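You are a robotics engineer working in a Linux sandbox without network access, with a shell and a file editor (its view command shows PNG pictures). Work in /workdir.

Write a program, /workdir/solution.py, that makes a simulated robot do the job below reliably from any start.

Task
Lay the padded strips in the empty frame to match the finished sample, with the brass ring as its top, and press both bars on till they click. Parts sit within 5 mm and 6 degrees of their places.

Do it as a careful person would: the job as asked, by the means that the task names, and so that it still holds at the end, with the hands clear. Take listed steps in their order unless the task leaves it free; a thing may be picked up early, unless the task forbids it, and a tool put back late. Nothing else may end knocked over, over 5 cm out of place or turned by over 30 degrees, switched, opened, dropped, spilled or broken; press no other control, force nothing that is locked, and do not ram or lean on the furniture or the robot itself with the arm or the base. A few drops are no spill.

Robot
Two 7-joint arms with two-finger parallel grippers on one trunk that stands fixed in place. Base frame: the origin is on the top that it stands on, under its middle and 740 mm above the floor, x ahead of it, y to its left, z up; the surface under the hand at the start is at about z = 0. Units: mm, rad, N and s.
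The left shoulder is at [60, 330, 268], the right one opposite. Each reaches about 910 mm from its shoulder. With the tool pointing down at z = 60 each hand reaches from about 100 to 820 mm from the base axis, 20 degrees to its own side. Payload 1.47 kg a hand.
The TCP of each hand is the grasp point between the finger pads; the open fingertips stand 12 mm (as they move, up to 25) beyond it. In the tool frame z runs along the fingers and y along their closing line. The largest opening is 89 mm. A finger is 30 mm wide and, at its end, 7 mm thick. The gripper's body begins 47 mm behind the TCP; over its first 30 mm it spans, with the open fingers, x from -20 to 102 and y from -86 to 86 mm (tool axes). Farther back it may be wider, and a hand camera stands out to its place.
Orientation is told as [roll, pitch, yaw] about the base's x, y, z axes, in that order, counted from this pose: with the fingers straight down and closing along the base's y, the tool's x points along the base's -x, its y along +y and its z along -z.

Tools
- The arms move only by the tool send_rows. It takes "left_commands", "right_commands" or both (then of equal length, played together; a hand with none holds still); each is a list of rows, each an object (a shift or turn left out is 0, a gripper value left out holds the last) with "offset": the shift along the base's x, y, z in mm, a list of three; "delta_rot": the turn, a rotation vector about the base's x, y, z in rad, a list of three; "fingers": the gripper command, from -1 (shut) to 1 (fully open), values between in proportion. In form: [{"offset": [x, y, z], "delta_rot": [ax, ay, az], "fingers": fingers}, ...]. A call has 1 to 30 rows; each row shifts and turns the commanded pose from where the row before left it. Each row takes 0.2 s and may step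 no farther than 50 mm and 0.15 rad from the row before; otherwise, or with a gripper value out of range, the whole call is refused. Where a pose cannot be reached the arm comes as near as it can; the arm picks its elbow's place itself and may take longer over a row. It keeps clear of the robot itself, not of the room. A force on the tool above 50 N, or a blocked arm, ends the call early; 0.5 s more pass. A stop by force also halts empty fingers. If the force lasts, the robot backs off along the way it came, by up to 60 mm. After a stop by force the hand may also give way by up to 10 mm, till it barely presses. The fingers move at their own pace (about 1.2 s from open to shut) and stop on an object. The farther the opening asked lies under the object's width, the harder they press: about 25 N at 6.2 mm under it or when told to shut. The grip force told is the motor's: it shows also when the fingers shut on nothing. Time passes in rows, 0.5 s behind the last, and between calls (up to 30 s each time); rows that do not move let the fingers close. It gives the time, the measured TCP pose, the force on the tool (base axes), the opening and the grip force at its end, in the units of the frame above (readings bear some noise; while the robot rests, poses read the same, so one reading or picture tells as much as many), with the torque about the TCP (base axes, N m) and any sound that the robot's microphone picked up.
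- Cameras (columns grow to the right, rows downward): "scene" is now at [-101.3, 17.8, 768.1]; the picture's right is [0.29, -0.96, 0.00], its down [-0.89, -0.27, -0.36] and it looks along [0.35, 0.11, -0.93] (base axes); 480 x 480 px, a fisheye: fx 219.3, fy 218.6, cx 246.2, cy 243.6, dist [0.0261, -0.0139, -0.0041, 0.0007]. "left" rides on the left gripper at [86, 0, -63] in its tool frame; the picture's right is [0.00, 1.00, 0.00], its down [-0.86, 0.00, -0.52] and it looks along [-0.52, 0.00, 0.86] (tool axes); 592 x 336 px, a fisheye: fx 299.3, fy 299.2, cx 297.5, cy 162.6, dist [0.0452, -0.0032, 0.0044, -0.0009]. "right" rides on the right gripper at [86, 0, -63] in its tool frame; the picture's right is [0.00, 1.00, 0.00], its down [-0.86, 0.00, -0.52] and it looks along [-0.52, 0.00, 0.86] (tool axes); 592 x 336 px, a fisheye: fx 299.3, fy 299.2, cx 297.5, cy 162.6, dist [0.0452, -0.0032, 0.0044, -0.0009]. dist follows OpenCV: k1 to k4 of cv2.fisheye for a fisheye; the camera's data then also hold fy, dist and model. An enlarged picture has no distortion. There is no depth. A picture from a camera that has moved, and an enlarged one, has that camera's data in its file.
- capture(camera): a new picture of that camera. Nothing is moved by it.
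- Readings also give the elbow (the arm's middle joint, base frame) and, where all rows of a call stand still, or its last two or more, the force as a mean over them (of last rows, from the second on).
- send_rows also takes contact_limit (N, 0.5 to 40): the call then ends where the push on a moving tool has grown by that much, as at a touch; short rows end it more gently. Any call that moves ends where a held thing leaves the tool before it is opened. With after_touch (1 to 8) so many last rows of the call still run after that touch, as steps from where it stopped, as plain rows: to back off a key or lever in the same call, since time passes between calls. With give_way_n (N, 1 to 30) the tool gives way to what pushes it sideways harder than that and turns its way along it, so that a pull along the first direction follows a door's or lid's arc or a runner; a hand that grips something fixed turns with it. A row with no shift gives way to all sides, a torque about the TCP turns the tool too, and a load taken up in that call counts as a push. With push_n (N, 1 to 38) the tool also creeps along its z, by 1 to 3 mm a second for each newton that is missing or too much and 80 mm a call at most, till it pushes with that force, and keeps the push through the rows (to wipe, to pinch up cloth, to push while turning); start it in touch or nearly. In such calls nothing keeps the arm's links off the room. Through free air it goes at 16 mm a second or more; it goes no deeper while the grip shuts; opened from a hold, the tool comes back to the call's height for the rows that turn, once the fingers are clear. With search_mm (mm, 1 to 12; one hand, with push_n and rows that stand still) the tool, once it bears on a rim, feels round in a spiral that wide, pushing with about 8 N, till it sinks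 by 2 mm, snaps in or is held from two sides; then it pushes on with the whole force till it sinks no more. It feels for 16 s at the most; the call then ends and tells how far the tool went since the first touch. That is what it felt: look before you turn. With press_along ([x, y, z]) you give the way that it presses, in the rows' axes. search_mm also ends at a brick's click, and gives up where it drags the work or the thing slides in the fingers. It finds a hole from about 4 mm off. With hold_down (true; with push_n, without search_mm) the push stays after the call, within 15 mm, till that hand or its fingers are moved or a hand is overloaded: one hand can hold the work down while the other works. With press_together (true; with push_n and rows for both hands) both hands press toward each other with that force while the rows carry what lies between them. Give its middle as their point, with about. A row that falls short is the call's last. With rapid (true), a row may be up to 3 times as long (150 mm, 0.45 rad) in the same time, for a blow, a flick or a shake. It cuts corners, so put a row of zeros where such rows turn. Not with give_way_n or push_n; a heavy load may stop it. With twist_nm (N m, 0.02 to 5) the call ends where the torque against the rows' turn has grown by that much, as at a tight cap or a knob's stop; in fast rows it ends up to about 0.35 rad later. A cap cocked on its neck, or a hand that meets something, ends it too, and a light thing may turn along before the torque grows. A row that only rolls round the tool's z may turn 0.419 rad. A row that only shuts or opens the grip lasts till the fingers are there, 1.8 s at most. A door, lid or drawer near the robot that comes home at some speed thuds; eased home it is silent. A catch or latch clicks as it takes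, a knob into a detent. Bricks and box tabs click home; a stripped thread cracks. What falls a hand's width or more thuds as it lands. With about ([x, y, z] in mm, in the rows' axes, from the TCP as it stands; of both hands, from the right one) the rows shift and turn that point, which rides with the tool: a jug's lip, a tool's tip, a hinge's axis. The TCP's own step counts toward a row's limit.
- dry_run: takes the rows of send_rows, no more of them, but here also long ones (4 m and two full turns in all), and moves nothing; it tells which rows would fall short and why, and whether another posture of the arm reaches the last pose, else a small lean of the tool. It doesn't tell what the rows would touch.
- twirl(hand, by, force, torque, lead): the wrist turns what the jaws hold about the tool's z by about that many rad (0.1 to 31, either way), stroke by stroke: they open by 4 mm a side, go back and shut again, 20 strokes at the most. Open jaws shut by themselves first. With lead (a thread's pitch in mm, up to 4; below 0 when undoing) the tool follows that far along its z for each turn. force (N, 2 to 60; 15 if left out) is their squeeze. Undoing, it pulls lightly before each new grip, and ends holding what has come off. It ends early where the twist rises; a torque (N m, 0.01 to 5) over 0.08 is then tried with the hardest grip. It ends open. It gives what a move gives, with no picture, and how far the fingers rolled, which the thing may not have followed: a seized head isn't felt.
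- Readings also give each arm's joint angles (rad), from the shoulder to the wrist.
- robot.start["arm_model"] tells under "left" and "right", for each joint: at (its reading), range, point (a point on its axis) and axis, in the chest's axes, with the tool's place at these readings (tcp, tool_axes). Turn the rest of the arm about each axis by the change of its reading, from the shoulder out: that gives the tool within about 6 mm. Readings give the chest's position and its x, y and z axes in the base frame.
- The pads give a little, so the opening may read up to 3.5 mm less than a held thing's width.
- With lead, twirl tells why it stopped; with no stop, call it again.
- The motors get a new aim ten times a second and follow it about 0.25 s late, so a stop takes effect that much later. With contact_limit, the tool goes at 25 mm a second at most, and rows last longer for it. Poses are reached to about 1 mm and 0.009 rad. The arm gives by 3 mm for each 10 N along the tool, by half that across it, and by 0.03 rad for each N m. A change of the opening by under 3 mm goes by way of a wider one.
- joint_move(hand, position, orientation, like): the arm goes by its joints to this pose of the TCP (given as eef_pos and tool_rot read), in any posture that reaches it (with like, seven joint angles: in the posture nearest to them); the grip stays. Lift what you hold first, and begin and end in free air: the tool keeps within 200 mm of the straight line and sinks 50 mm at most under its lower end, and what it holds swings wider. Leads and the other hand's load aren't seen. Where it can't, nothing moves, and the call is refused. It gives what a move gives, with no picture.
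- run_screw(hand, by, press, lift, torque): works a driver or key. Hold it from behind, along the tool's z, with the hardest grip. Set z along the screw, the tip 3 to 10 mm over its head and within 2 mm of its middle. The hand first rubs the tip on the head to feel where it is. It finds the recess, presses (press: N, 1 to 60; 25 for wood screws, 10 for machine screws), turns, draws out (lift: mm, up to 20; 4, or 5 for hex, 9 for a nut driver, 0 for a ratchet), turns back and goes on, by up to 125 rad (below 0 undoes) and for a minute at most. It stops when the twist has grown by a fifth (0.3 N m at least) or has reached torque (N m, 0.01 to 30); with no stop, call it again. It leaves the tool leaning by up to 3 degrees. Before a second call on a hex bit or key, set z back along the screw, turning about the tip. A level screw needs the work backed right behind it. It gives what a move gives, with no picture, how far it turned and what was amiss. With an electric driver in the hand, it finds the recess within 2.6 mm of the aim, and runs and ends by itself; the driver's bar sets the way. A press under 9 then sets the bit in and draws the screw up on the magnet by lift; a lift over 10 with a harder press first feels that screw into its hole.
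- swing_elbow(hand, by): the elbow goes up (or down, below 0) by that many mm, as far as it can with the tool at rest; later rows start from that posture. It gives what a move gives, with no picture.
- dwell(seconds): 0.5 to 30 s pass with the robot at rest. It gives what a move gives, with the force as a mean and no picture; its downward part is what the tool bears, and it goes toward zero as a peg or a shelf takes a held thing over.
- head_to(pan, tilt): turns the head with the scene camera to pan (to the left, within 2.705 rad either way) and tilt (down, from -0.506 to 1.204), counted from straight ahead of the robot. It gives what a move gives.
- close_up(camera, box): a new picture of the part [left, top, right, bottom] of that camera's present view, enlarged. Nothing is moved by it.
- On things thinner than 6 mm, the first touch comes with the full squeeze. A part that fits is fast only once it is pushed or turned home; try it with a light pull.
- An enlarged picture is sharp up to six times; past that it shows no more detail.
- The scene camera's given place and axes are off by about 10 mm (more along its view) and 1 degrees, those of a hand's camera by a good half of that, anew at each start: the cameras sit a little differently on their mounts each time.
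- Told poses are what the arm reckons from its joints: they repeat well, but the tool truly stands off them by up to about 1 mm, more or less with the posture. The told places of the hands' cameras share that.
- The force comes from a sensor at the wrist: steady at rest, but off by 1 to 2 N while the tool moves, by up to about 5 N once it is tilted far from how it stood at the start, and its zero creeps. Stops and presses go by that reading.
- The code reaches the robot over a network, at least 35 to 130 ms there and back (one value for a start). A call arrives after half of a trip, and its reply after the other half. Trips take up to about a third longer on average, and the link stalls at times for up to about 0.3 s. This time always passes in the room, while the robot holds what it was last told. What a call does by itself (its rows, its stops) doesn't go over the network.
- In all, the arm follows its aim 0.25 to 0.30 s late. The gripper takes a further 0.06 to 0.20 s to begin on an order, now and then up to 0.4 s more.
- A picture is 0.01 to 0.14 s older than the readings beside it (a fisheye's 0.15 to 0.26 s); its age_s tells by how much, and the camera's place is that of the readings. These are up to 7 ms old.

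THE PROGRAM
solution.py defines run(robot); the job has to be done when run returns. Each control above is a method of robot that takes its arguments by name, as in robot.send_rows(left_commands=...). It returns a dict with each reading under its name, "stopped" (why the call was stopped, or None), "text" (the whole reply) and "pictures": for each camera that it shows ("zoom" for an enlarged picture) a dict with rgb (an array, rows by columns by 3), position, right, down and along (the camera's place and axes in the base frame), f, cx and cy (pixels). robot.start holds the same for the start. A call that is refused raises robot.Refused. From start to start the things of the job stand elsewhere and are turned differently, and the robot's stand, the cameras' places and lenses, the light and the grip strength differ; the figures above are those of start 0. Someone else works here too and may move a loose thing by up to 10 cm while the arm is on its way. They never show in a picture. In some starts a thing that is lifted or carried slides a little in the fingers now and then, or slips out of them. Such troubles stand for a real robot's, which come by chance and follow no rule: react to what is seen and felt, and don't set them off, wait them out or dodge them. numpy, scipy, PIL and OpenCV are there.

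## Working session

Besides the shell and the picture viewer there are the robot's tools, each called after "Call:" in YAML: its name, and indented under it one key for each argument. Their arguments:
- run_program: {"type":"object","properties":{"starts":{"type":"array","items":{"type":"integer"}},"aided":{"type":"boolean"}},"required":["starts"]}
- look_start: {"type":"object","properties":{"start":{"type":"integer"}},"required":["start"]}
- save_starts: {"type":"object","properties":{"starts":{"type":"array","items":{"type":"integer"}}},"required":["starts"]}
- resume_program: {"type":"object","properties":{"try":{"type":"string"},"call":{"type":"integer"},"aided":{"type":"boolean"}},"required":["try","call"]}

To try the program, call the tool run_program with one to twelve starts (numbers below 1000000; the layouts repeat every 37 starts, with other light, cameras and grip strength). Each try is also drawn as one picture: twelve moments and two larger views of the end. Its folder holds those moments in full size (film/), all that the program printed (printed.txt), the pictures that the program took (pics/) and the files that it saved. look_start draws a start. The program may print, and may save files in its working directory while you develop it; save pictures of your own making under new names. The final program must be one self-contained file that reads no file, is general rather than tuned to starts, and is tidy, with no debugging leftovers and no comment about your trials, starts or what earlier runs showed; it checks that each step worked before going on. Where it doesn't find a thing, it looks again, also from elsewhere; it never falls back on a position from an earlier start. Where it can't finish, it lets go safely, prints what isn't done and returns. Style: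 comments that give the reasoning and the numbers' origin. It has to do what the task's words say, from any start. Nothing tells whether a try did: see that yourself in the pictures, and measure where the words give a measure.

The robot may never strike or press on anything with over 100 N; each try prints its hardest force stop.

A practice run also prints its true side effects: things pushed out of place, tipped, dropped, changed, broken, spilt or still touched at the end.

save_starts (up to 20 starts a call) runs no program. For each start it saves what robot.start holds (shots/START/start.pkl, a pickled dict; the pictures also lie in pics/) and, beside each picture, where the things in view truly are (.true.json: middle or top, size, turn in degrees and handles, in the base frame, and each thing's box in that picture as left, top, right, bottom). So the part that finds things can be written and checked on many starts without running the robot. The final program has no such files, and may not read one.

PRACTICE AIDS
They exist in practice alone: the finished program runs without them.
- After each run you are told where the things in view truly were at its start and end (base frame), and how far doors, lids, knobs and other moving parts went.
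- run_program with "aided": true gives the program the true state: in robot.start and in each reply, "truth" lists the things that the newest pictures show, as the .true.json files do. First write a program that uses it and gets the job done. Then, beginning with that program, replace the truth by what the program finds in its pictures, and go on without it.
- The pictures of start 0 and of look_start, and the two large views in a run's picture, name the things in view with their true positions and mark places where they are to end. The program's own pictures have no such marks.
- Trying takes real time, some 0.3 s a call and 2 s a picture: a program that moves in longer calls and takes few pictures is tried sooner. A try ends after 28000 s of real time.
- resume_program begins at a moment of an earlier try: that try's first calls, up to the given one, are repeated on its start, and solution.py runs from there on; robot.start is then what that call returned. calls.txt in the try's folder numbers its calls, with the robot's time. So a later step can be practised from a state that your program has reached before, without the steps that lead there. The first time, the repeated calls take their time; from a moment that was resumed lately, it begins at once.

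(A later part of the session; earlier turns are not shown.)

```bash
cd /workdir && cp /tmp/final_049.py solution.py && cp -r src src_v12_exp && sed -n 1,420p src_v11/e_job.py
```

```text
# ---------------------------------------------------------------------------- the job

DEPTH = 5.5       # how far the tips reach down a strip's sides; it drops that far when let go
ASIDE = 3.5       # how far off its place a strip is lowered: more than all errors together
OVERRUN = 0.4     # how far past its place it is slid, which closes up the ones before it
DEEP = 10.0       # the same for a part that is to be tipped: loosened, it still stays between them
TIPPED = 0.65     # how far it is tipped in the hand; the lower finger then just clears the table
SWEEP = 24.0      # the level stroke with which the upper finger rolls it the rest of the way
HOVER = 112.0     # from this height the hand's camera sees all four rails
SNAP = 1.5        # how far a bar sinks as it clicks, felt with the fingertips
DIP = 8.0         # in a tight gap, how much lower one end is held than the middle
STEPS = 24        # allowed for one part; it needs two, and two more each time it is put down
TOP = FLOOR + HIGH
LEANS = (0, 0.3, -0.3, 0.45, -0.45, 0.6, -0.6, 0.85, -0.85)   # of a hand, to get past the robot


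@dataclass
class Grasp:
    arm: Arm
    part: Part
    tool: Pose
    held: Pose      # the part in the tool's axes
    width: float    # of the part between the fingers
    opening: float  # of the fingers on their way down
    direct: bool    # held like this, the part can go straight to its place
    slid: bool = False    # it may hang lower or more aslant than held says
    tries: int = 0        # how often it has set out for its place in this hold


def load_of(part, held):
    """A held part as balls in the tool's axes."""
    radius = part.half[2] + 2
    ends = held([(radius - 2 - part.half[0], 0, 0), (part.half[0] + 2 - radius, 0, 0)])
    return chain(*ends, radius)


def best_offset(half):
    """Where along a part it is best held: the camera sees 68 mm of it, and the end must show."""
    return min(0, 68 - half)


def near_any(point, places):
    return any(np.linalg.norm((point - place)[:2]) < 28 for place in places)


def lifted(tool, by):
    """Drawn back along the fingers."""
    return tool.shifted(-by * tool.R[:, 2])


class Job:
    def __init__(self, robot):
        self.robot, self.readings, self.furniture = robot, dict(robot.start), []
        self.arms = [Arm(robot, hand, self.readings, self.furniture) for hand in HANDS]
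        self.arms[0].other, self.arms[1].other = self.arms[::-1]
        self.scene_mount = np.zeros(6)
        self.frame = self.sample = self.lay = self.chart = self.table = self.holding = None
        self.parts, self.ready = [], False
        self.pushed_from = []   # where the fingers have gone down to push something

    # ------------------------------------------------------------------------ finding things

    def scene(self, box=None):
        if box is None:
            return View(self.robot.capture(camera="scene")["pictures"]["scene"], self.scene_mount)
        reply = self.robot.close_up(camera="scene", box=[int(np.clip(v, 0, 480)) for v in box])
        return View(reply["pictures"]["zoom"], self.scene_mount)

    def block_sample(self, view, margin=18):
        view.block_box(self.sample, (-OUTER - margin, -150, -50), (OUTER + margin, 150, 20))

    def read_the_sample(self):
        """Looks up the pattern, enlarged so that its seams show."""
        for pan in (0.0, 0.3, -0.3):
            # At this tilt the picture's middle rows hold the whole table and the easel.
            self.robot.head_to(pan=pan, tilt=1.1)
            self.robot.dwell(seconds=0.5)
            u, v = find_sample(self.scene())
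            found = read_sample(self.scene((u - 45, v - 45, u + 45, v + 45)))
            if found:
                break
        else:
            raise Trouble("the sample can't be made out")
        if pan:
            self.robot.head_to(pan=0.0, tilt=1.1)
            self.robot.dwell(seconds=0.5)
        self.sample, self.lay, colours = found
        self.parts = []
        for n, x, y, length, along_x in cabin():
            along = self.lay @ (X if along_x else Y)
            slot = Pose(self.lay @ (x, y, FLOOR + HIGH / 2), axes_of(along, Z))
            self.parts.append(Part(colours[n], (length, WIDE if n else SQUARE, HIGH), slot))
        for side in (1, -1):
            self.parts.append(Part("brown", BAR, Pose((0, side * PEG_ACROSS, RAIL + BAR[2] / 2))))

    def survey(self):
        """Charts the table from the scene camera, with both arms out of the way."""
        for arm in self.arms:
            arm.park()
        views = [self.scene(box) for box in ((50, 135, 260, 345), (146, 120, 346, 320),
                                             (232, 135, 442, 345))]
        body = np.vstack([POLE] + [arm.body() for arm in self.arms])
        for view in views:
            view.block_balls(body[:, :3], body[:, 3] + 8)
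            self.block_sample(view)
        self.chart = Chart(views, (-40, -1020), (820, 1020))
        self.table = self.chart.find_table()
        table, (_, right, _), (far, left, _) = self.table
        foot = Pose.flat(*self.sample.p[:2], 0, np.arctan2(*self.sample.R[1::-1, 0]))
        # Walls border the table behind and at the right, a cabinet its far part at the left.
        # The easel is the leaning sample with all behind it, and the ledge that it stands on.
        self.furniture[:] = [(table, (far, -3e3, -1e3), (3e3, 3e3, 3e3)),
                             (table, (-3e3, -3e3, -1e3), (3e3, right, 3e3)),
                             (table, (250, left, -1e3), (3e3, 3e3, 3e3)),
                             (self.sample, (-118, -125, -200), (118, 145, 8)),
                             (foot, (-105, -75, 0), (105, 150, 35))]

    def calibrate(self, arm):
        """Finds the hand camera's true place, and with it the frame's; then feels for the felt."""
        for _ in range(3):
            bearing = np.arctan2(*(self.frame.p - arm.shoulder)[1::-1])
            views, outward = [], turn(Z, bearing) @ X
            for psi, z in ((0.5, 215), (1.7, 150), (2.9, 215), (4.1, 150), (5.5, 215)):
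                # The camera's axis leans 0.55 rad back toward the tool.
                aimed = Pose(X * (CAMERA[0] - 0.42 * (z + 50)), DOWN)
                poses = [Pose.flat(*(self.frame.p - back * outward)[:2], z, bearing + psi + more)
                         @ aimed for back in (0, 50, 100) for more in (0, 0.25, -0.25)]
                good = np.flatnonzero(arm.feasible(poses, arm.opening)[1] > 10)
                if len(good):
                    arm.travel(poses[good[0]])
                    views.append(arm.look())
                    if len(views) == 1:
                        self.spot_frame(views[0])
            found = len(views) >= 3 and fit_mount(views, self.frame)
            if found:
                arm.mount, self.frame = found
                break
            self.survey()
            self.spot_frame(self.chart)
        else:
            raise Trouble(f"the {arm.hand} hand's views of the frame don't agree")
        R = turn(Z, -0.3) @ straight_down(arm.pose)
        poses = [Pose(self.frame.p + (FLOOR + fingertip(0)) * Z + off * outward, R)
                 for off in (0, -60, 60)]
        good = np.flatnonzero(arm.feasible(poses, 0)[1] > 5)
        if len(good):
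            touch = poses[good[0]]
            arm.travel(lifted(touch, 70))
            arm.move(lifted(touch, 10), opening=0)
            arm.grip(0)
            if not arm.feel(lifted(touch, -4), 2.5, step=1.5):
                arm.tip_error = np.clip(arm.pose.p[2] - touch.p[2], -2.5, 2.5)
            arm.move(lifted(touch, 90), opening=34)

    def calibrate_scene(self):
        """The frame, measured by a hand, shows how far off the scene camera's told place is."""
        for _ in range(3):
            before = self.chart.find_frame()
            self.survey()
            after = self.chart.find_frame()
            # The hand's look lies between the two; if they agree, nobody has moved the frame.
            if before and after and np.linalg.norm(before[0].p - after[0].p) < 6:
                off = self.frame.p - after[0].p
                # 10 mm and a degree at the camera make about 20 mm on the table.
                if np.linalg.norm(off) < 80:
                    self.scene_mount[:3] += off @ self.chart.views[0].told.R
                    self.sample = self.sample.shifted(off)
                    return
            self.look_at_frame()

    def spot_frame(self, source):
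        """Finds the frame roughly in a chart or a view, wherever it lies there."""
        if isinstance(source, View):
            self.block_sample(source)
            source = Chart([source], self.frame.p[:2] - 260, self.frame.p[:2] + 260)
        found = source.find_frame()
        if found is None:
            return False
        frame, ring_seen = found
        # Once the work has begun, a yellow piece in the hand could pass for the ring.
        if self.ready or not ring_seen:
            if self.frame is None:
                return False
            quarters = np.round(wrap(self.frame.yaw - frame.yaw) / (np.pi / 2))
            frame = slid(frame, (0, 0, quarters * np.pi / 2))
        self.frame = frame
        return True

    def check_frame(self, arm, view):
        """Measures the frame anew: sliding strips in shifts it, and someone may have moved it."""
        covered = [np.sign(p.slot.p[1]) for p in self.parts if p.is_bar and p.done]
        found = fit_frame(view, self.frame, covered)
        if found is None:
            poses = [arm.pose.shifted((0, 0, up)) for up in (120, 70)]
            for pose, gap in zip(poses, arm.feasible(poses, arm.opening)[1]):
                if gap > 5:
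                    arm.move(pose)
                    self.spot_frame(arm.look())
                    break
            return False
        self.frame = found
        return True

    def look_at_frame(self):
        """Measures the frame with an empty hand."""
        for _ in range(2):
            poses = [self.overlooks(self.frame @ Pose(R=turn(Z, a) @ DOWN))[0]
                     for a in np.arange(4) * np.pi / 2]
            ways = [(np.abs(q - arm.q).max() + 2 * arm.parked, arm, pose) for arm in self.arms
                    for pose, q, gap in zip(poses, *arm.feasible(poses, arm.opening)) if gap > 5]
            if ways:
                _, arm, pose = min(ways, key=lambda way: way[0])
                arm.travel(pose)
                if self.check_frame(arm, arm.look()):
                    return
        self.survey()
        self.spot_frame(self.chart)

    def blobs(self, chart, colour):
        """The chart's patches of a colour that may be loose parts."""
        allowed = self.free_table(chart.points)
        if colour == "brown":
            allowed &= (~chart.within(self.frame, np.array([OUTER, OUTER]), 9)
                        | chart.within(self.frame, np.array([INNER, INNER]), -12))
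        if colour == "yellow":
            allowed &= ~chart.within(self.frame @ Pose(Y * RING), np.array([17, 17]))
        for part in self.parts:
            if part.done and kind(part) == colour:
                allowed &= ~chart.within(self.frame @ part.slot, part.half, 7)
        # A strip that fell may show its grey backing.
        turned_over = colour not in ("white", "brown") and any(
            part.fell and not part.done and kind(part) == colour for part in self.parts)
        return chart.blobs(colour, allowed) + (self.blobs(chart, "white") if turned_over else [])

    def assign(self, chart, parts):
        """Gives these parts the chart's patches that suit their lengths and are no other's."""
        for colour in {kind(part) for part in parts}:
            wanted = [part for part in parts if kind(part) == colour]
            others = [p for p in self.parts if kind(p) == colour and p.pose and p not in wanted]
            blobs = [b for b in self.blobs(chart, colour)
                     if not near_any(b.pose.p, [p.pose.p for p in others if not p.done])]
            # The further columns stand for not being seen: a misfit of 30 mm is as likely.
            cost = np.tile([99.0] * len(blobs) + [30.0] * len(wanted), (len(wanted), 1))
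            for (i, part), (j, blob) in itertools.product(enumerate(wanted), enumerate(blobs)):
                short = part.size[0] - blob.length
                if not near_any(blob.pose.p, part.mirages):
                    cost[i, j] = 12 + short / 10 if blob.cut and short > 12 else abs(short)
                    # Grey may be a backing, but as well the felt between strips and a rail.
                    cost[i, j] += 10 * (blob.colour != colour)
            for i, j in zip(*linear_sum_assignment(cost)):
                if j < len(blobs):
                    wanted[i].pose = Pose(blobs[j].pose.p * (1, 1, 0) + 13 * Z, blobs[j].pose.R)

    def resurvey(self):
        """Finds all loose parts anew; those out of the scene camera's sight keep their places."""
        self.survey()
        # A hand has measured the frame more exactly, unless someone has moved it since.
        measured = self.frame
        if self.spot_frame(self.chart) and np.linalg.norm(self.frame.p - measured.p) < 20:
            self.frame = measured
        loose = [p for p in self.parts if not p.done and (
            p.pose is None or self.chart.seen[self.chart.within(Pose(p.pose.p), p.half)].all())]
        for part in loose:
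            part.pose = None
        self.assign(self.chart, loose)

    def search(self, part):
        """Takes a few wide views with the hands, first of what the scene camera can't see."""
        points = self.chart.points[::8, ::8]
        # The parts are laid out for both hands to reach, round the frame.
        likely = np.where(self.chart.seen[::8, ::8], 0.05, 1.0) * self.free_table(points)
        likely *= np.exp(-(np.linalg.norm(points - self.frame.p, axis=-1) / 600) ** 4)
        poses = [Pose.flat(x, y, 250, yaw) @ Pose(R=DOWN) for x, y, yaw in itertools.product(
            range(100, 700, 110), range(-690, 700, 115), np.arange(8) * np.pi / 4)]
        sights = np.array([in_sight(pose, points) for pose in poses])
        free = np.array([arm.feasible(poses, arm.opening)[1] > 15 for arm in self.arms])
        for _ in range(5):
            worth = (sights * likely * part.searched).sum((1, 2)) * free
            # The arm that is down already is preferred, as a change of arms takes long.
            worth *= [[0.5 if arm.parked else 1] for arm in self.arms]
            k, i = np.unravel_index(worth.argmax(), worth.shape)
            part.searched = part.searched * np.where(sights[i], 0.5, 1)
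            self.arms[k].travel(poses[i])
            view, middle = self.view_for(part, self.arms[k]), poses[i].p[:2]
            part.searched *= np.where(sights[i] & view.shows(view.project(points)), 0.05, 1)
            self.assign(Chart([view], middle - 340, middle + 340),
                        [p for p in self.left_over() if p.pose is None])
            if part.pose:
                return
        # It may have been passed over after all; those places get another and milder look.
        for place in part.mirages:
            part.searched[np.linalg.norm(points - place, axis=-1) < 100] = 1
        part.mirages.clear()
        part.doubts += 1
        raise Trouble(f"{part} is nowhere to be seen")

    def view_for(self, part, arm):
        """A hand's view without the sample and the laid strips that could be taken for the part."""
        view = arm.look()
        # The margin round the sample could itself hide a part that lies close beside it.
        self.block_sample(view, 18 - 9 * min(part.doubts, 2))
        for other in self.parts:
            if other.done and kind(other) == kind(part):
                view.block_box(self.frame @ other.slot, -other.half - 2, other.half + 2)
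        return view

    def look_at(self, part, margin=20.0, opposite=None):
        """A view of the part and that much round it: if it can be had, close, aslant and broadside.

        Broadside, a long strip fits into the picture and shows which of its sides is cloth.
        Each view is taken from a new place, as glare or a shadow may have spoilt the last.
        """
        level, half = part.footprint()
        points = level(box_points(-(half + margin) * (1, 1, 0), (half + margin) * (1, 1, 0), 5))
        # How high the tool stands; how far the camera is behind and beside the part, by its height.
        z, slant, side, yaw = np.array(list(itertools.product(
            (115, 170, 250), (0.5, 0.25, 0.7), (0, 0.45, -0.45), np.arange(16) * np.pi / 8))).T
        height = z - CAMERA[2] - HIGH
        places = np.stack([CAMERA[0] - slant * height, side * height, z], 1)
        poses = [Pose.flat(*level.p[:2], 0, level.yaw + a) @ Pose(p, DOWN)
                 for a, p in zip(yaw, places)]
        eyes = np.array([pose(CAMERA) for pose in poses])
        across = level.inv()(eyes)[:, 1] / height
        if opposite is None:
            across = np.abs(across)
        else:
            across *= -np.sign(level.inv()(opposite.pose.p)[1])
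        liking = (25 * np.mean([in_sight(pose, points) for pose in poses], 1) - z / 60
                  + 10 * np.minimum(across, 0.45) - 3 * np.abs(slant - 0.5) - 2 * np.abs(side))
        for eye in part.eyes:
            liking -= 3 * np.exp(-((eyes - eye) ** 2).sum(1) / 70 ** 2)
        grasp, ways = self.best_grasp(part), []
        for arm in self.arms:
            q, gaps = arm.feasible(poses, arm.opening)
            effort = np.abs(q - arm.q).max(1) / 2 + 3 * (grasp is not None and grasp.arm is not arm)
            ways += sorted((effort[i] - liking[i], arm.hand, i, arm)
                           for i in np.flatnonzero(gaps > 10))[:3]
        for *_, i, arm in sorted(ways):
            part.eyes.append(eyes[i])
            note("look", arm.hand, z=z[i], slant=slant[i], side=side[i], across=across[i])
            try:
                arm.travel(poses[i])
            except Refusal:
                continue
            return self.view_for(part, arm)
        raise self.mirage(part, f"no hand can look at {part}")

    def place_of(self, part):
        return self.frame @ part.slot if part.done else part.pose

    def in_frame(self, point):
        return np.abs(self.frame.inv()(point)[:2]).max() < OUTER + 10

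    def guesses(self, part, view):
        """Level poses and lengths to start from: the last known, and the view's patches."""
        around, eye = part.pose.p[:2], view.pose.p
        yield part.pose.level(), part.size[0]
        chart = Chart([view], around - 240, around + 240)
        blobs = self.blobs(chart, kind(part))
        if part.fell and kind(part) == "white":
            blobs += chart.blobs("bright", chart.within(self.frame, np.array([OUTER, OUTER])))
        for blob in blobs:
            short, fell_in = part.size[0] - blob.length, self.in_frame(blob.pose.p)
            if short > -60 and (short < 45 or blob.cut or fell_in):
                # Its middle is half-way up a tray's step, or it fell on the strips in the frame.
                for z in (13, 33)[:1 + fell_in]:
                    place = eye + (blob.pose.p - eye) * (eye[2] - z - 3) / (eye[2] - Chart.HEIGHT)
                    yield Pose(place - 3 * Z, blob.pose.R), blob.length

    def locate(self, part, view):
        """Finds the part in a hand's view near where it was last seen, telling it by its length."""
        fits = [fit_patch([view], part, pose, length) for pose, length in self.guesses(part, view)]
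        note("locate", part, *[(fmt(f.pose), fmt(f.length), fmt(f.score), min(f.ends)) for f in fits])
        # Parts bear out 0.7 of their area or more.
        fits = [fit for fit in fits if fit.score > max(0.4, 0.6 - 0.07 * part.doubts)
                and not near_any(fit.pose.p, part.mirages)]
        # One view doesn't tell the height, which leaves the length open by up to 10 mm.
        suiting = [fit for fit in fits if abs(fit.length - part.size[0]) < 12 + 4 * part.doubts]
        if suiting:
            part.pose = max(suiting, key=lambda fit: (
                fit.score + 0.15 * min(fit.ends) - abs(fit.length - part.size[0]) / 50
                - np.linalg.norm(fit.pose.p - part.pose.p) / 500
                - 0.2 * near_any(fit.pose.p, part.doubted))).pose
            return True
        for fit in fits:
            if near_any(fit.pose.p, [part.pose.p]) and min(fit.ends) > 0:
                self.exchange(part, fit)
        return False

    def exchange(self, part, fit):
        """Where what was taken for the part is another strip of its colour, they swap places."""
        for other in self.left_over():
            if (other is not part and kind(other) == kind(part)
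                    and abs(other.size[0] - fit.length) < 8):
                if other.pose and near_any(other.pose.p, part.mirages) and part.doubts < 3:
                    # They can't both be the other one; a shadow may have cut the first short.
                    part.mirages = [p for p in part.mirages if not near_any(p, [other.pose.p])]
                    part.doubts += 1
                part.mirages.append(fit.pose.p)
                elsewhere = other.pose and not near_any(other.pose.p, part.mirages)
                part.pose = other.pose if elsewhere else None
                other.pose, other.mirages = fit.pose, []
                raise Trouble(f"what was taken for {part} is {other}")

    def find(self, part):
        """Looks ever more widely until a hand's view shows the part; gives that view."""
        if part.pose is None:
            self.resurvey()
        if part.pose is None:
            self.search(part)
        # Someone may have moved it by up to 100 mm.
        for margin in (20, 100):
            view = self.look_at(part, margin)
            if self.locate(part, view):
                return view
        raise self.mirage(part, f"{part} isn't where it seemed to be")

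    @staticmethod
```

```bash
cd /workdir && sed -n 420,830p src_v11/e_job.py
```

```text
    @staticmethod
    def mirage(part, why):
        """Gives up the part's place, so that it is next looked for elsewhere."""
        part.mirages.append(part.pose.p)
        part.pose = None
        return Trouble(why)

    def measure(self, part):
        """Finds just how the part lies, and tells whether both its ends were seen."""
        views = [self.find(part)]
        grasp, guess = self.best_grasp(part), part.pose.level()
        # The view from just over the grasp is the most exact; after doubts others are tried too.
        if grasp and part.doubts % 3 < 2:
            self.approach(grasp, part)
            views.append(self.view_for(part, grasp.arm))
        else:
            views.append(self.look_at(part, opposite=views[0]))
        grounds = (0, FLOOR, RAIL, TOP) if self.in_frame(part.pose.p) else (0, TRAY)
        while True:
            patch = fit_patch(views, part, guess, part.size[0])
            fit = fit_lying(views, part, patch.pose, grounds)
            note("fit", part, fit.pose, q=patch.score, L=patch.length, o=fit.score, e=patch.ends, truth=true_of(part, fit.pose))
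            dump("fit", views, part, guess)
            if min(patch.score, fit.score + 0.2) < max(0.4, 0.6 - 0.05 * part.doubts):
                part.doubts += 1
                part.doubted.append(part.pose.p)
                raise Trouble(f"the views of {part} don't agree")
            part.pose, misfit = fit.pose, abs(patch.length - part.size[0])
            plain = upright(fit.pose) and not (part.is_bar and part.fell)
            if len(views) > 2 or (plain and min(patch.ends) > 0 and misfit < 6):
                break
            # A look from the other side shows a hidden end, and which side is the backing.
            views.append(self.look_at(part, opposite=views[0]))
        if misfit > 9:
            self.exchange(part, patch)
        if misfit > 9 + 3 * part.doubts:
            raise self.mirage(part, f"what was taken for {part} is {patch.length:.0f} mm long")
        return min(patch.ends) > 0 and misfit < 9

    # ------------------------------------------------------------------------ taking and moving

    def slot_tools(self, part, held):
        """The tool's poses with the part in its place, either way round."""
        return [self.frame @ part.slot @ Pose(R=turn(Z, a)) @ held.inv() for a in (0, np.pi)]

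    def overlooks(self, tool):
        """Poses turned like tool whose camera stands just inside the frame's nearest rail."""
        R = straight_down(tool)
        middle = self.frame.p + 32 * R[:, 0] + HOVER * Z
        toward = (tool.p - middle) * (1, 1, 0)
        return [Pose(middle + share * toward, R) for share in (0, 0.4, 0.8)]

    def way_in(self, arm, part, held):
        """A pose to look at the frame from and the pose that lays the part, or None."""
        ways = []
        for tool in self.slot_tools(part, held):
            # It starts above and beside its place, and the same hand presses it afterward.
            start = tool.shifted(Z * 60 + 10 * unit((tool.p - arm.shoulder) * (1, 1, 0)))
            poses = self.overlooks(tool) + [tool, start, tool.shifted(tool.R[:, 0] * held.p[0])]
            q, gaps = arm.feasible(poses, part.size[1] + 8, NO_LOAD)
            for i in range(3):
                if min(gaps[3:].min(), gaps[i] - 5) > 0:
                    cost = np.abs(q[i] - arm.q).max() + i + max(0, 25 - gaps[3]) / 10
                    ways.append((cost, poses[i], tool))
        return min(ways, key=lambda way: way[0])[1:] if ways else None

    def placers(self, part):
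        """The arms that reach the part's place."""
        held = Pose((best_offset(part.half[0]), 0, fingertip(WIDE) + HIGH / 2 - DEPTH), DOWN)
        return [arm for arm in self.arms if self.way_in(arm, part, held)]

    @staticmethod
    def holds(part, pose, skew):
        """The ways to take the part from above with the fingers turned by skew, and their costs.

        Each is a grasp that has no arm yet.
        """
        up = np.abs(pose.R[2]).argmax()
        # A part that isn't upright is taken by its face and backing, so that it can be tipped.
        ways = [(pose, 1 if up == 2 else 2)]
        if up == 2 and part.is_square:
            ways.append((pose @ Pose.flat(0, 0, 0, np.pi / 2), 1))
        elif upright(pose) and part.size[0] < 75:
            ways.append((pose, 0))
        # A bar's hard cap must lie wholly between the pads or, upside down, well under the tips.
        depth = CAP + 2 if part.is_bar and up == 2 else DEPTH if upright(pose) else DEEP
        # 5 mm at each finger; where they didn't get down, on the part or beside it, less or more.
        room = (10, 7, 14)[len(part.failed) % 3]
        for (pose, closing), flip in itertools.product(ways, (1, -1)):
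            z, y = pose.R[:, up] * np.sign(pose.R[2, up]), flip * pose.R[:, closing]
            top = Pose(pose.p + z * part.half[up], axes_of(np.cross(y, z), z))
            half = part.half[3 - up - closing]
            width = part.width(pose.R) if closing else part.size[0]
            opening = room + min(width / np.cos(skew) + 30 * np.tan(skew),
                                 width * np.cos(skew) + 2 * half * np.sin(skew))
            best = best_offset(half)
            offsets = {best, *(s * max(0, half - 14) for s in (-1, -0.6, -0.3, 0.3, 0.6, 1))}
            for offset, lean, twist in itertools.product(offsets, LEANS, {skew, -skew}):
                tips, R = (offset, 0, -depth), turn(Y, lean) @ DOWN
                square, tool = (lifted(top @ Pose(tips, turn(Z, a) @ R), fingertip(width))
                                for a in (0, twist))
                plain = (lean == skew == 0 and closing == 1 and upright(pose)
                         and -0.3 * half <= offset - best <= (half < 50) * 0.3 * half)
                # Fingers that shut askew turn the part square to them, more or less.
                yield (abs(offset - best) / 15 + abs(lean) * 10 + 2 * (closing == 0),
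                       Grasp(None, part, tool, square.inv() @ pose, width, min(opening, 89),
                             direct=plain, slid=skew > 0))

    def crowding(self, part, tools, openings):
        """For each of the hand's poses, a cost of coming near other parts, rails or the table."""
        near = [(self.place_of(p), -p.half, p.half) for p in self.parts if p.pose and p is not part]
        near += [(slid(self.frame, (0, 0, k * np.pi / 2)), (-OUTER, INNER, 0), (OUTER, OUTER, RAIL))
                 for k in range(4)]
        balls = np.array([np.column_stack([tool(hand[:, :3]), hand[:, 3]])
                          for tool, hand in zip(tools, map(hand_balls, openings))])
        return (2 * np.maximum(0, 4 - box_gaps(balls, near))
                + 100 * ((balls[..., 2] - balls[..., 3]).min(1) < 2))

    def best_grasp(self, part, pose=None, skews=(0, 0.3, 0.6)):
        """The best way to take the part as it lies, or None; askew only if no other is left."""
        costs, grasps = zip(*self.holds(part, pose or part.pose, skews[0]))
        tools, ranked = [g.tool for g in grasps], []
        costs = costs + self.crowding(part, tools, [g.opening for g in grasps])
        poses = tools + [lifted(tool, 45) for tool in tools]
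        for arm in self.arms:
            q, gaps = arm.feasible(poses, grasps[0].opening, NO_LOAD)
            gaps = gaps.reshape(2, -1).min(0)
            for i in np.flatnonzero(gaps > 0):
                failed = sum(g.arm is arm and np.linalg.norm(g.tool.p - tools[i].p) < 15
                             and np.trace(g.tool.R.T @ tools[i].R) > 2.96 for g in part.failed)
                ranked.append((costs[i] + 20 * failed + np.abs(q[i] - arm.q).max() + 2 * arm.parked
                               + np.interp(gaps[i], (0, 3, 20), (20, 4, 0)), arm, grasps[i]))
        # Putting it down to take it anew is worth a cost of 25.
        best = (80, None)
        for cost, arm, grasp in sorted(ranked, key=lambda r: r[0]):
            if cost >= best[0]:
                break
            direct = grasp.direct and self.way_in(arm, part, grasp.held) is not None
            cost += 25 * (not direct)
            if cost < best[0]:
                best = (cost, replace(grasp, arm=arm, direct=direct,
                                      tool=lifted(grasp.tool, arm.tip_error),
                                      held=grasp.held.shifted(Z * arm.tip_error)))
        return self.best_grasp(part, pose, skews[1:]) if best[1] is None and skews[1:] else best[1]

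    def take(self, part):
        """Grips the part and lifts it clear, unless it lies so near its place as to be pushed."""
        whole = self.measure(part)
        grasp, near_home = self.best_grasp(part), self.nearly_home(part)
        # Where two pushes haven't put it right, it is taken out again.
        part.pushes += near_home
        near_home = near_home and part.pushes % 3 > 0
        if grasp is None or (len(part.failed) > 2 and not near_home):
            self.shove(part)
            return
        # With an end hidden it could be the other strip of its colour: it's put out in the open.
        arm, grasp.direct = grasp.arm, grasp.direct and whole
        self.approach(grasp, part)
        if near_home:
            if not part.is_bar:
                self.push_home(arm, part)
            self.press_home(arm, part, arm.clicks)
            return
        if arm.feel(grasp.tool):
            arm.settle(grasp.tool, 0.6)
        elif not upright(part.pose) and arm.pose.p[2] - grasp.tool.p[2] < DEEP - DEPTH + 0.5:
            # That isn't deep enough to tip it, but it is to carry it to where there is more room.
            arm.move(lifted(arm.aim, 0.7))
            grasp.slid = True
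        else:
            part.failed.append(grasp)
            raise Trouble(f"the fingers didn't get down beside {part}")
        arm.grip(0)
        note("grip", arm.hand, arm.pose, want=grasp.tool.p, width=arm.opening, direct=grasp.direct, skew=grasp.slid)
        self.check_grip(grasp, part)
        # The pads have put it midway between them.
        held = arm.pose.inv() @ grasp.tool @ grasp.held
        grasp.held = Pose(held.p * (1, 0, 1), grasp.held.R)
        arm.load = load_of(part, grasp.held)
        self.holding = grasp
        # Back the way that the fingers came, which is known to be free, and then up.
        back = lifted(arm.aim, 45)
        lowest = (back(arm.load[:, :3])[:, 2] - arm.load[:, 3]).min()
        up = back.shifted(Z * max(0, CLUTTER + 18 - lowest))
        arm.move(lifted(arm.aim, 12), back, up, step=15)
        self.still_held(grasp, part)

    @staticmethod
    def check_grip(grasp, part):
        """The opening reads 0.2 mm under the size, so it tells a strip's width from its height."""
        gripped, part.felt = grasp.arm.opening, None
        allowed = 2.0 if grasp.width > 30 or grasp.width == STEM else 0.9
        if abs(gripped + 0.2 - grasp.width) > allowed:
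            part.misgrips += 1
            part.fell |= part.is_bar
            widths = [w for w in map(part.width, part.rolls)
                      if abs(gripped + 0.2 - w) < (2.0 if w == STEM else 0.4)]
            if gripped < 2:
                part.doubted.append(part.pose.p)
            aslant = grasp.slid or part.failed or part.misgrips > len(widths) + 1
            if gripped < STEM - 2 or not aslant:
                part.felt = widths[0] if widths else None
                grasp.arm.grip(grasp.opening)
                raise Trouble(f"the fingers shut to {gripped:.1f} mm on {part}")
            # On bare table it will come to lie on one of its faces.
            grasp.width, grasp.slid, grasp.direct = gripped, True, False
        part.misgrips = 0

    def push(self, part, level, pushes, gap, newtons):
        """Makes the best of these pushes with the shut fingers; gives how far the thing went.

        Each is the point to push on and the way to go, both in level's axes, and a cost.
        The fingers go down gap mm behind that point.
        """
        options, yaws = [], np.arange(8) * np.pi / 4
        for (point, way, cost), yaw, lean in itertools.product(pushes, yaws, LEANS):
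            R = turn(Z, yaw) @ turn(Y, lean) @ DOWN
            # The shut fingertips measure 30 by 14 mm.
            tips = box_points((-15, -7, fingertip(0)), (15, 7, fingertip(0))) @ R.T
            back = unit(way) * ((tips @ unit(way)).max() + gap)
            options.append((level @ Pose(point - back - Z * tips[:, 2].min(), R),
                            level.R @ (way + gap * unit(way)), cost + 10 * abs(lean)))
        starts, ways, costs = zip(*options)
        # A push that is needed again from the same place hasn't worked.
        costs += 3 * self.crowding(part, starts, [0] * len(starts)) + [
            20 * sum(near_any(start.p, [p]) for p in self.pushed_from) for start in starts]
        poses = [*starts, *(s.shifted(Z * 45) for s in starts), *map(Pose.shifted, starts, ways)]
        ranked = []
        for arm in self.arms:
            gaps = arm.feasible(poses, 0)[1].reshape(3, -1).min(0)
            ranked += [(costs[i] - min(gaps[i], 10) / 2, i, arm) for i in np.flatnonzero(gaps > 0)]
        if not ranked:
            raise Trouble(f"no hand can get at {part or 'the frame'}")
        _, i, arm = min(ranked, key=lambda r: r[0])
        start, way, went = lifted(starts[i], arm.tip_error), ways[i], 0
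        note("push", arm.hand, start, way=way, cost=_)
        self.pushed_from.append(start.p)
        arm.grip(0)
        arm.travel(start.shifted(Z * 45))
        if arm.feel(start):
            arm.feel(start.shifted(way), newtons)
            went = max(0, (arm.pose.p - start.p) @ unit(way) - gap)
        arm.move(arm.aim.shifted(-4 * unit(way)), arm.aim.shifted(Z * 50 - 4 * unit(way)))
        arm.grip(32)
        return went * unit(way)

    def shove(self, part):
        """Pushes a part that can't be gripped by 35 mm toward more room."""
        level, half = part.footprint()
        room = self.room(~self.occupied(part))
        outline = box_points(-half * (1, 1, 0), half * (1, 1, 0), 5)
        spots = [(X, 0), (-X, 0), *itertools.product((Y, -Y), (-0.7, 0, 0.7))]
        pushes = [((X * at - way) * half, 35 * way,
                   -np.minimum(self.chart.at(room, level(outline + 35 * way)), 25).mean())
                  for way, at in spots]
        part.failed.clear()
        part.doubts += 1
        # A strip slides at under 1 N; more means that it has met something.
        part.pose = part.pose.shifted(self.push(part, level, pushes, 4, 3.0))

    def shift_frame(self):
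        """Pushes the frame away from a shoulder where someone has moved it too near to work in."""
        self.look_at_frame()
        note("frame", self.frame)
        if self.placers(self.left_over()[0]):
            return
        supposed, pushes = copy.copy(self), []
        for way in (Y, X, -X):
            for far in range(5, 101, 5):
                supposed.frame = self.frame @ Pose(way * far)
                if all(supposed.placers(part) for part in self.left_over()):
                    # Outward if it can be, as trays stand close by at its sides; but it
                    # should stay within 50 mm of its place.
                    cost = far / 5 - 20 * self.frame.R[0] @ way + 25 * (far > 40)
                    # Drawn by the inside of its leading rail or bar, it runs straighter than
                    # pushed from behind. The fingertips stay above the felt and the trays.
                    ahead = way * INNER + Z * (TRAY + 1.5)
                    if way[1] and self.parts[-2].done:
                        ahead = way * (PEG_ACROSS - BAR[1] / 2) + Z * (TOP + 2)
                    pushes += [(ahead, way * (far + 6), cost),
                               (Z * (TRAY + 1.5) - way * OUTER, way * (far + 6), cost + 5)]
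                    break
        if not pushes:
            raise Trouble("no hand reaches into the frame")
        # It slides at about 2 N.
        self.frame = self.frame.shifted(self.push(None, self.frame, pushes, 6, 7.0))

    def free_table(self, points):
        """Which of the points lie on the table, clear of the easel and the robot's white feet."""
        table, low, high = self.table
        free = box_distance(table.inv()(points), low, high) < -5
        for arm in self.arms:
            free &= np.linalg.norm((points - arm.shoulder)[..., :2], axis=-1) > 70
        for pose, low, high in self.furniture:
            free &= box_distance(pose.inv()(points), low, high) > 5
        return free

    def occupied(self, part):
        """The chart's cells that the frame, the other loose parts, furniture or robot stand on."""
        chart = self.chart
        taken = ~self.free_table(chart.points) | chart.within(Pose(), np.array([50, 50]))
        taken |= chart.within(self.frame, np.array([OUTER, RING + 15]), 10)
        for other in self.left_over():
            if other.pose and other is not part:
                taken |= chart.within(*other.footprint(), 5)
        return taken

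    @staticmethod
    def room(free):
        """For each of the chart's cells, how far it is to the nearest one that isn't free."""
        cells = cv2.distanceTransform(np.pad(free, 1).astype(np.uint8), cv2.DIST_L2, 5)
        return cells[1:-1, 1:-1] * Chart.CELL

    def approach(self, grasp, part):
        """To 45 mm short of the grasp."""
        arm, above = grasp.arm, lifted(grasp.tool, 45)
        try:
            if np.abs(arm.postures([above])[0][0] - arm.q).max() > 0.5:
                arm.travel(above)
            arm.move(above, opening=grasp.opening)
        except Trouble:
            part.failed.append(grasp)
            raise
        if abs(arm.opening - grasp.opening) > 1.5:
            arm.grip(grasp.opening)

    def let_go(self, part, pose):
        self.holding.arm.load, self.holding, part.pose = NO_LOAD, None, pose
        part.failed, part.mirages, part.doubted = [], [], []
        part.searched, part.facing = 1.0, np.zeros(2)

    def still_held(self, grasp, part):
        if grasp.arm.opening < grasp.width - 5:
            raise Trouble(f"{part} slipped out of the fingers")

    def in_hand(self, grasp, part, view):
        """Measures how the held part sits: between the pads it can only slide and pitch."""
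        tool, best = grasp.arm.pose, (0, grasp.held)
        # Its edges can't be told against another part of its colour.
        view = copy.copy(view)
        for other in self.parts:
            if other is not part and other.pose and kind(other) == kind(part):
                view.block_box(self.place_of(other), -other.half - 3, other.half + 3)
        for along in sorted(np.arange(-198, 199, 9), key=abs):
            guess = grasp.held @ Pose(X * along)
            if abs(guess.p[0]) < part.half[0] + 10 and best[0] < 0.55:
                # Most often it sits as it was taken, so that is believed more readily.
                for belief, depth, pitch in ((1.0, 0.3, 0.004), (0.8, 2.5, 0.08)):
                    fit = fit_part([view], part, tool @ guess, (5, 0.5, depth, 0.002, pitch, 0.005),
                                   (5, 2.5, 1))
                    # The end under the camera tells the place well; the far one only roughly.
                    near, far = fit.ends[::1 if guess.R[0, 0] > 0 else -1]
                    sure = (fit.score * top_agrees(view, part, fit.pose) * belief
                            * (near if near >= 0 else far / 2) * (0.8 if along else 1))
                    best = max(best, (sure, tool.inv() @ fit.pose), key=lambda b: b[0])
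        note("in hand", grasp.held, best[1], sure=best[0])
        dump("hand", [view], part, tool @ grasp.held, tool=tool)
        return best

    def free_spots(self, grasp, part, axes):
        """Where the held part, turned to axes and any yaw, can be put, as (x, y, yaw, tool)."""
        arm, chart, free = grasp.arm, self.chart, ~self.occupied(part)
        # Closing fills in the places of the parts that have been taken away since.
        room = np.maximum(*(self.room(free & (cv2.morphologyEx(
            np.uint8(chart.like[ground] > 0.5), cv2.MORPH_CLOSE, chart.disc(22)) > 0))
            for ground in ("wood", "tray")))
        balls = np.vstack([hand_balls(grasp.width + 8), arm.load])
        # Close to the robot the hands can hardly turn, and the floor there passes for the table.
        places = chart.points[::12, ::12][room[::12, ::12] > 30] * (1, 1, 0)
        places, spots = places[places[:, 0] > 240], []
        for yaw in np.arange(0, 2 * np.pi, np.pi / 8):
            tool = part.resting(0, 0, turn(Z, yaw) @ axes, 0) @ grasp.held.inv()
            centres = tool(balls[:, :3])
            low = centres[:, 2] - balls[:, 3] < CLUTTER
            spare = (chart.at(room, places[:, None] + centres[low]) - balls[low, 3]).min(1)
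            # The chart is good to about 10 mm.
            spots += [(np.linalg.norm(p - arm.pose.p) / 200 + np.linalg.norm(p - self.frame.p) / 100
                       - min(s, 45) / 8 + 5 * near_any(p, part.put),
                       *p[:2], yaw, tool.shifted(p)) for p, s in zip(places, spare) if s > 12]
        spots = sorted(spots, key=lambda spot: spot[0])[:900]
        if not spots:
            return []
        q, gaps = arm.feasible([spot[-1].shifted(Z * up) for up in (0, 65) for spot in spots],
                               grasp.width + 8)
        order = sorted(np.flatnonzero(gaps.reshape(2, -1).min(0) > 12),
                       key=lambda i: spots[i][0] + np.abs(q[i] - arm.q).max())
        return [spots[i][1:] for i in order]

    def set_down(self, grasp, part):
        """Puts the part where it can be taken better, tipping it a quarter turn toward upright."""
        arm, up = grasp.arm, np.abs(part.pose.R[2]).argmax()
        y, z = grasp.held.R[1].round(), np.eye(3)[up] * np.sign(part.pose.R[2, up])
        level = axes_of(np.cross(y, z), z).T
        # Rolled about x, the face that looks along +y or -y comes up.
        way = 0 if upright(part.pose) or grasp.slid else level[1, 2] or 1
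        spots = self.free_spots(grasp, part, turn(X, way * TIPPED) @ level)
        grasp.tries += 1
        if not spots:
            raise Trouble(f"there is no room to put {part} down")

        def outcome(spot):
            return part.resting(*spot[:2], turn(Z, spot[2]) @ turn(X, way * np.pi / 2) @ level, 0)

        def handy(spot):
            again = self.best_grasp(part, outcome(spot), skews=(0,))
            return again and again.direct

        placers = self.placers(part)
        likely = [spot for spot in spots
                  if any(270 < np.hypot(*(spot[:2] - a.shoulder[:2])) < 660 for a in placers)]
        spot = next(filter(handy, likely[:8]), (likely or spots)[0])
```

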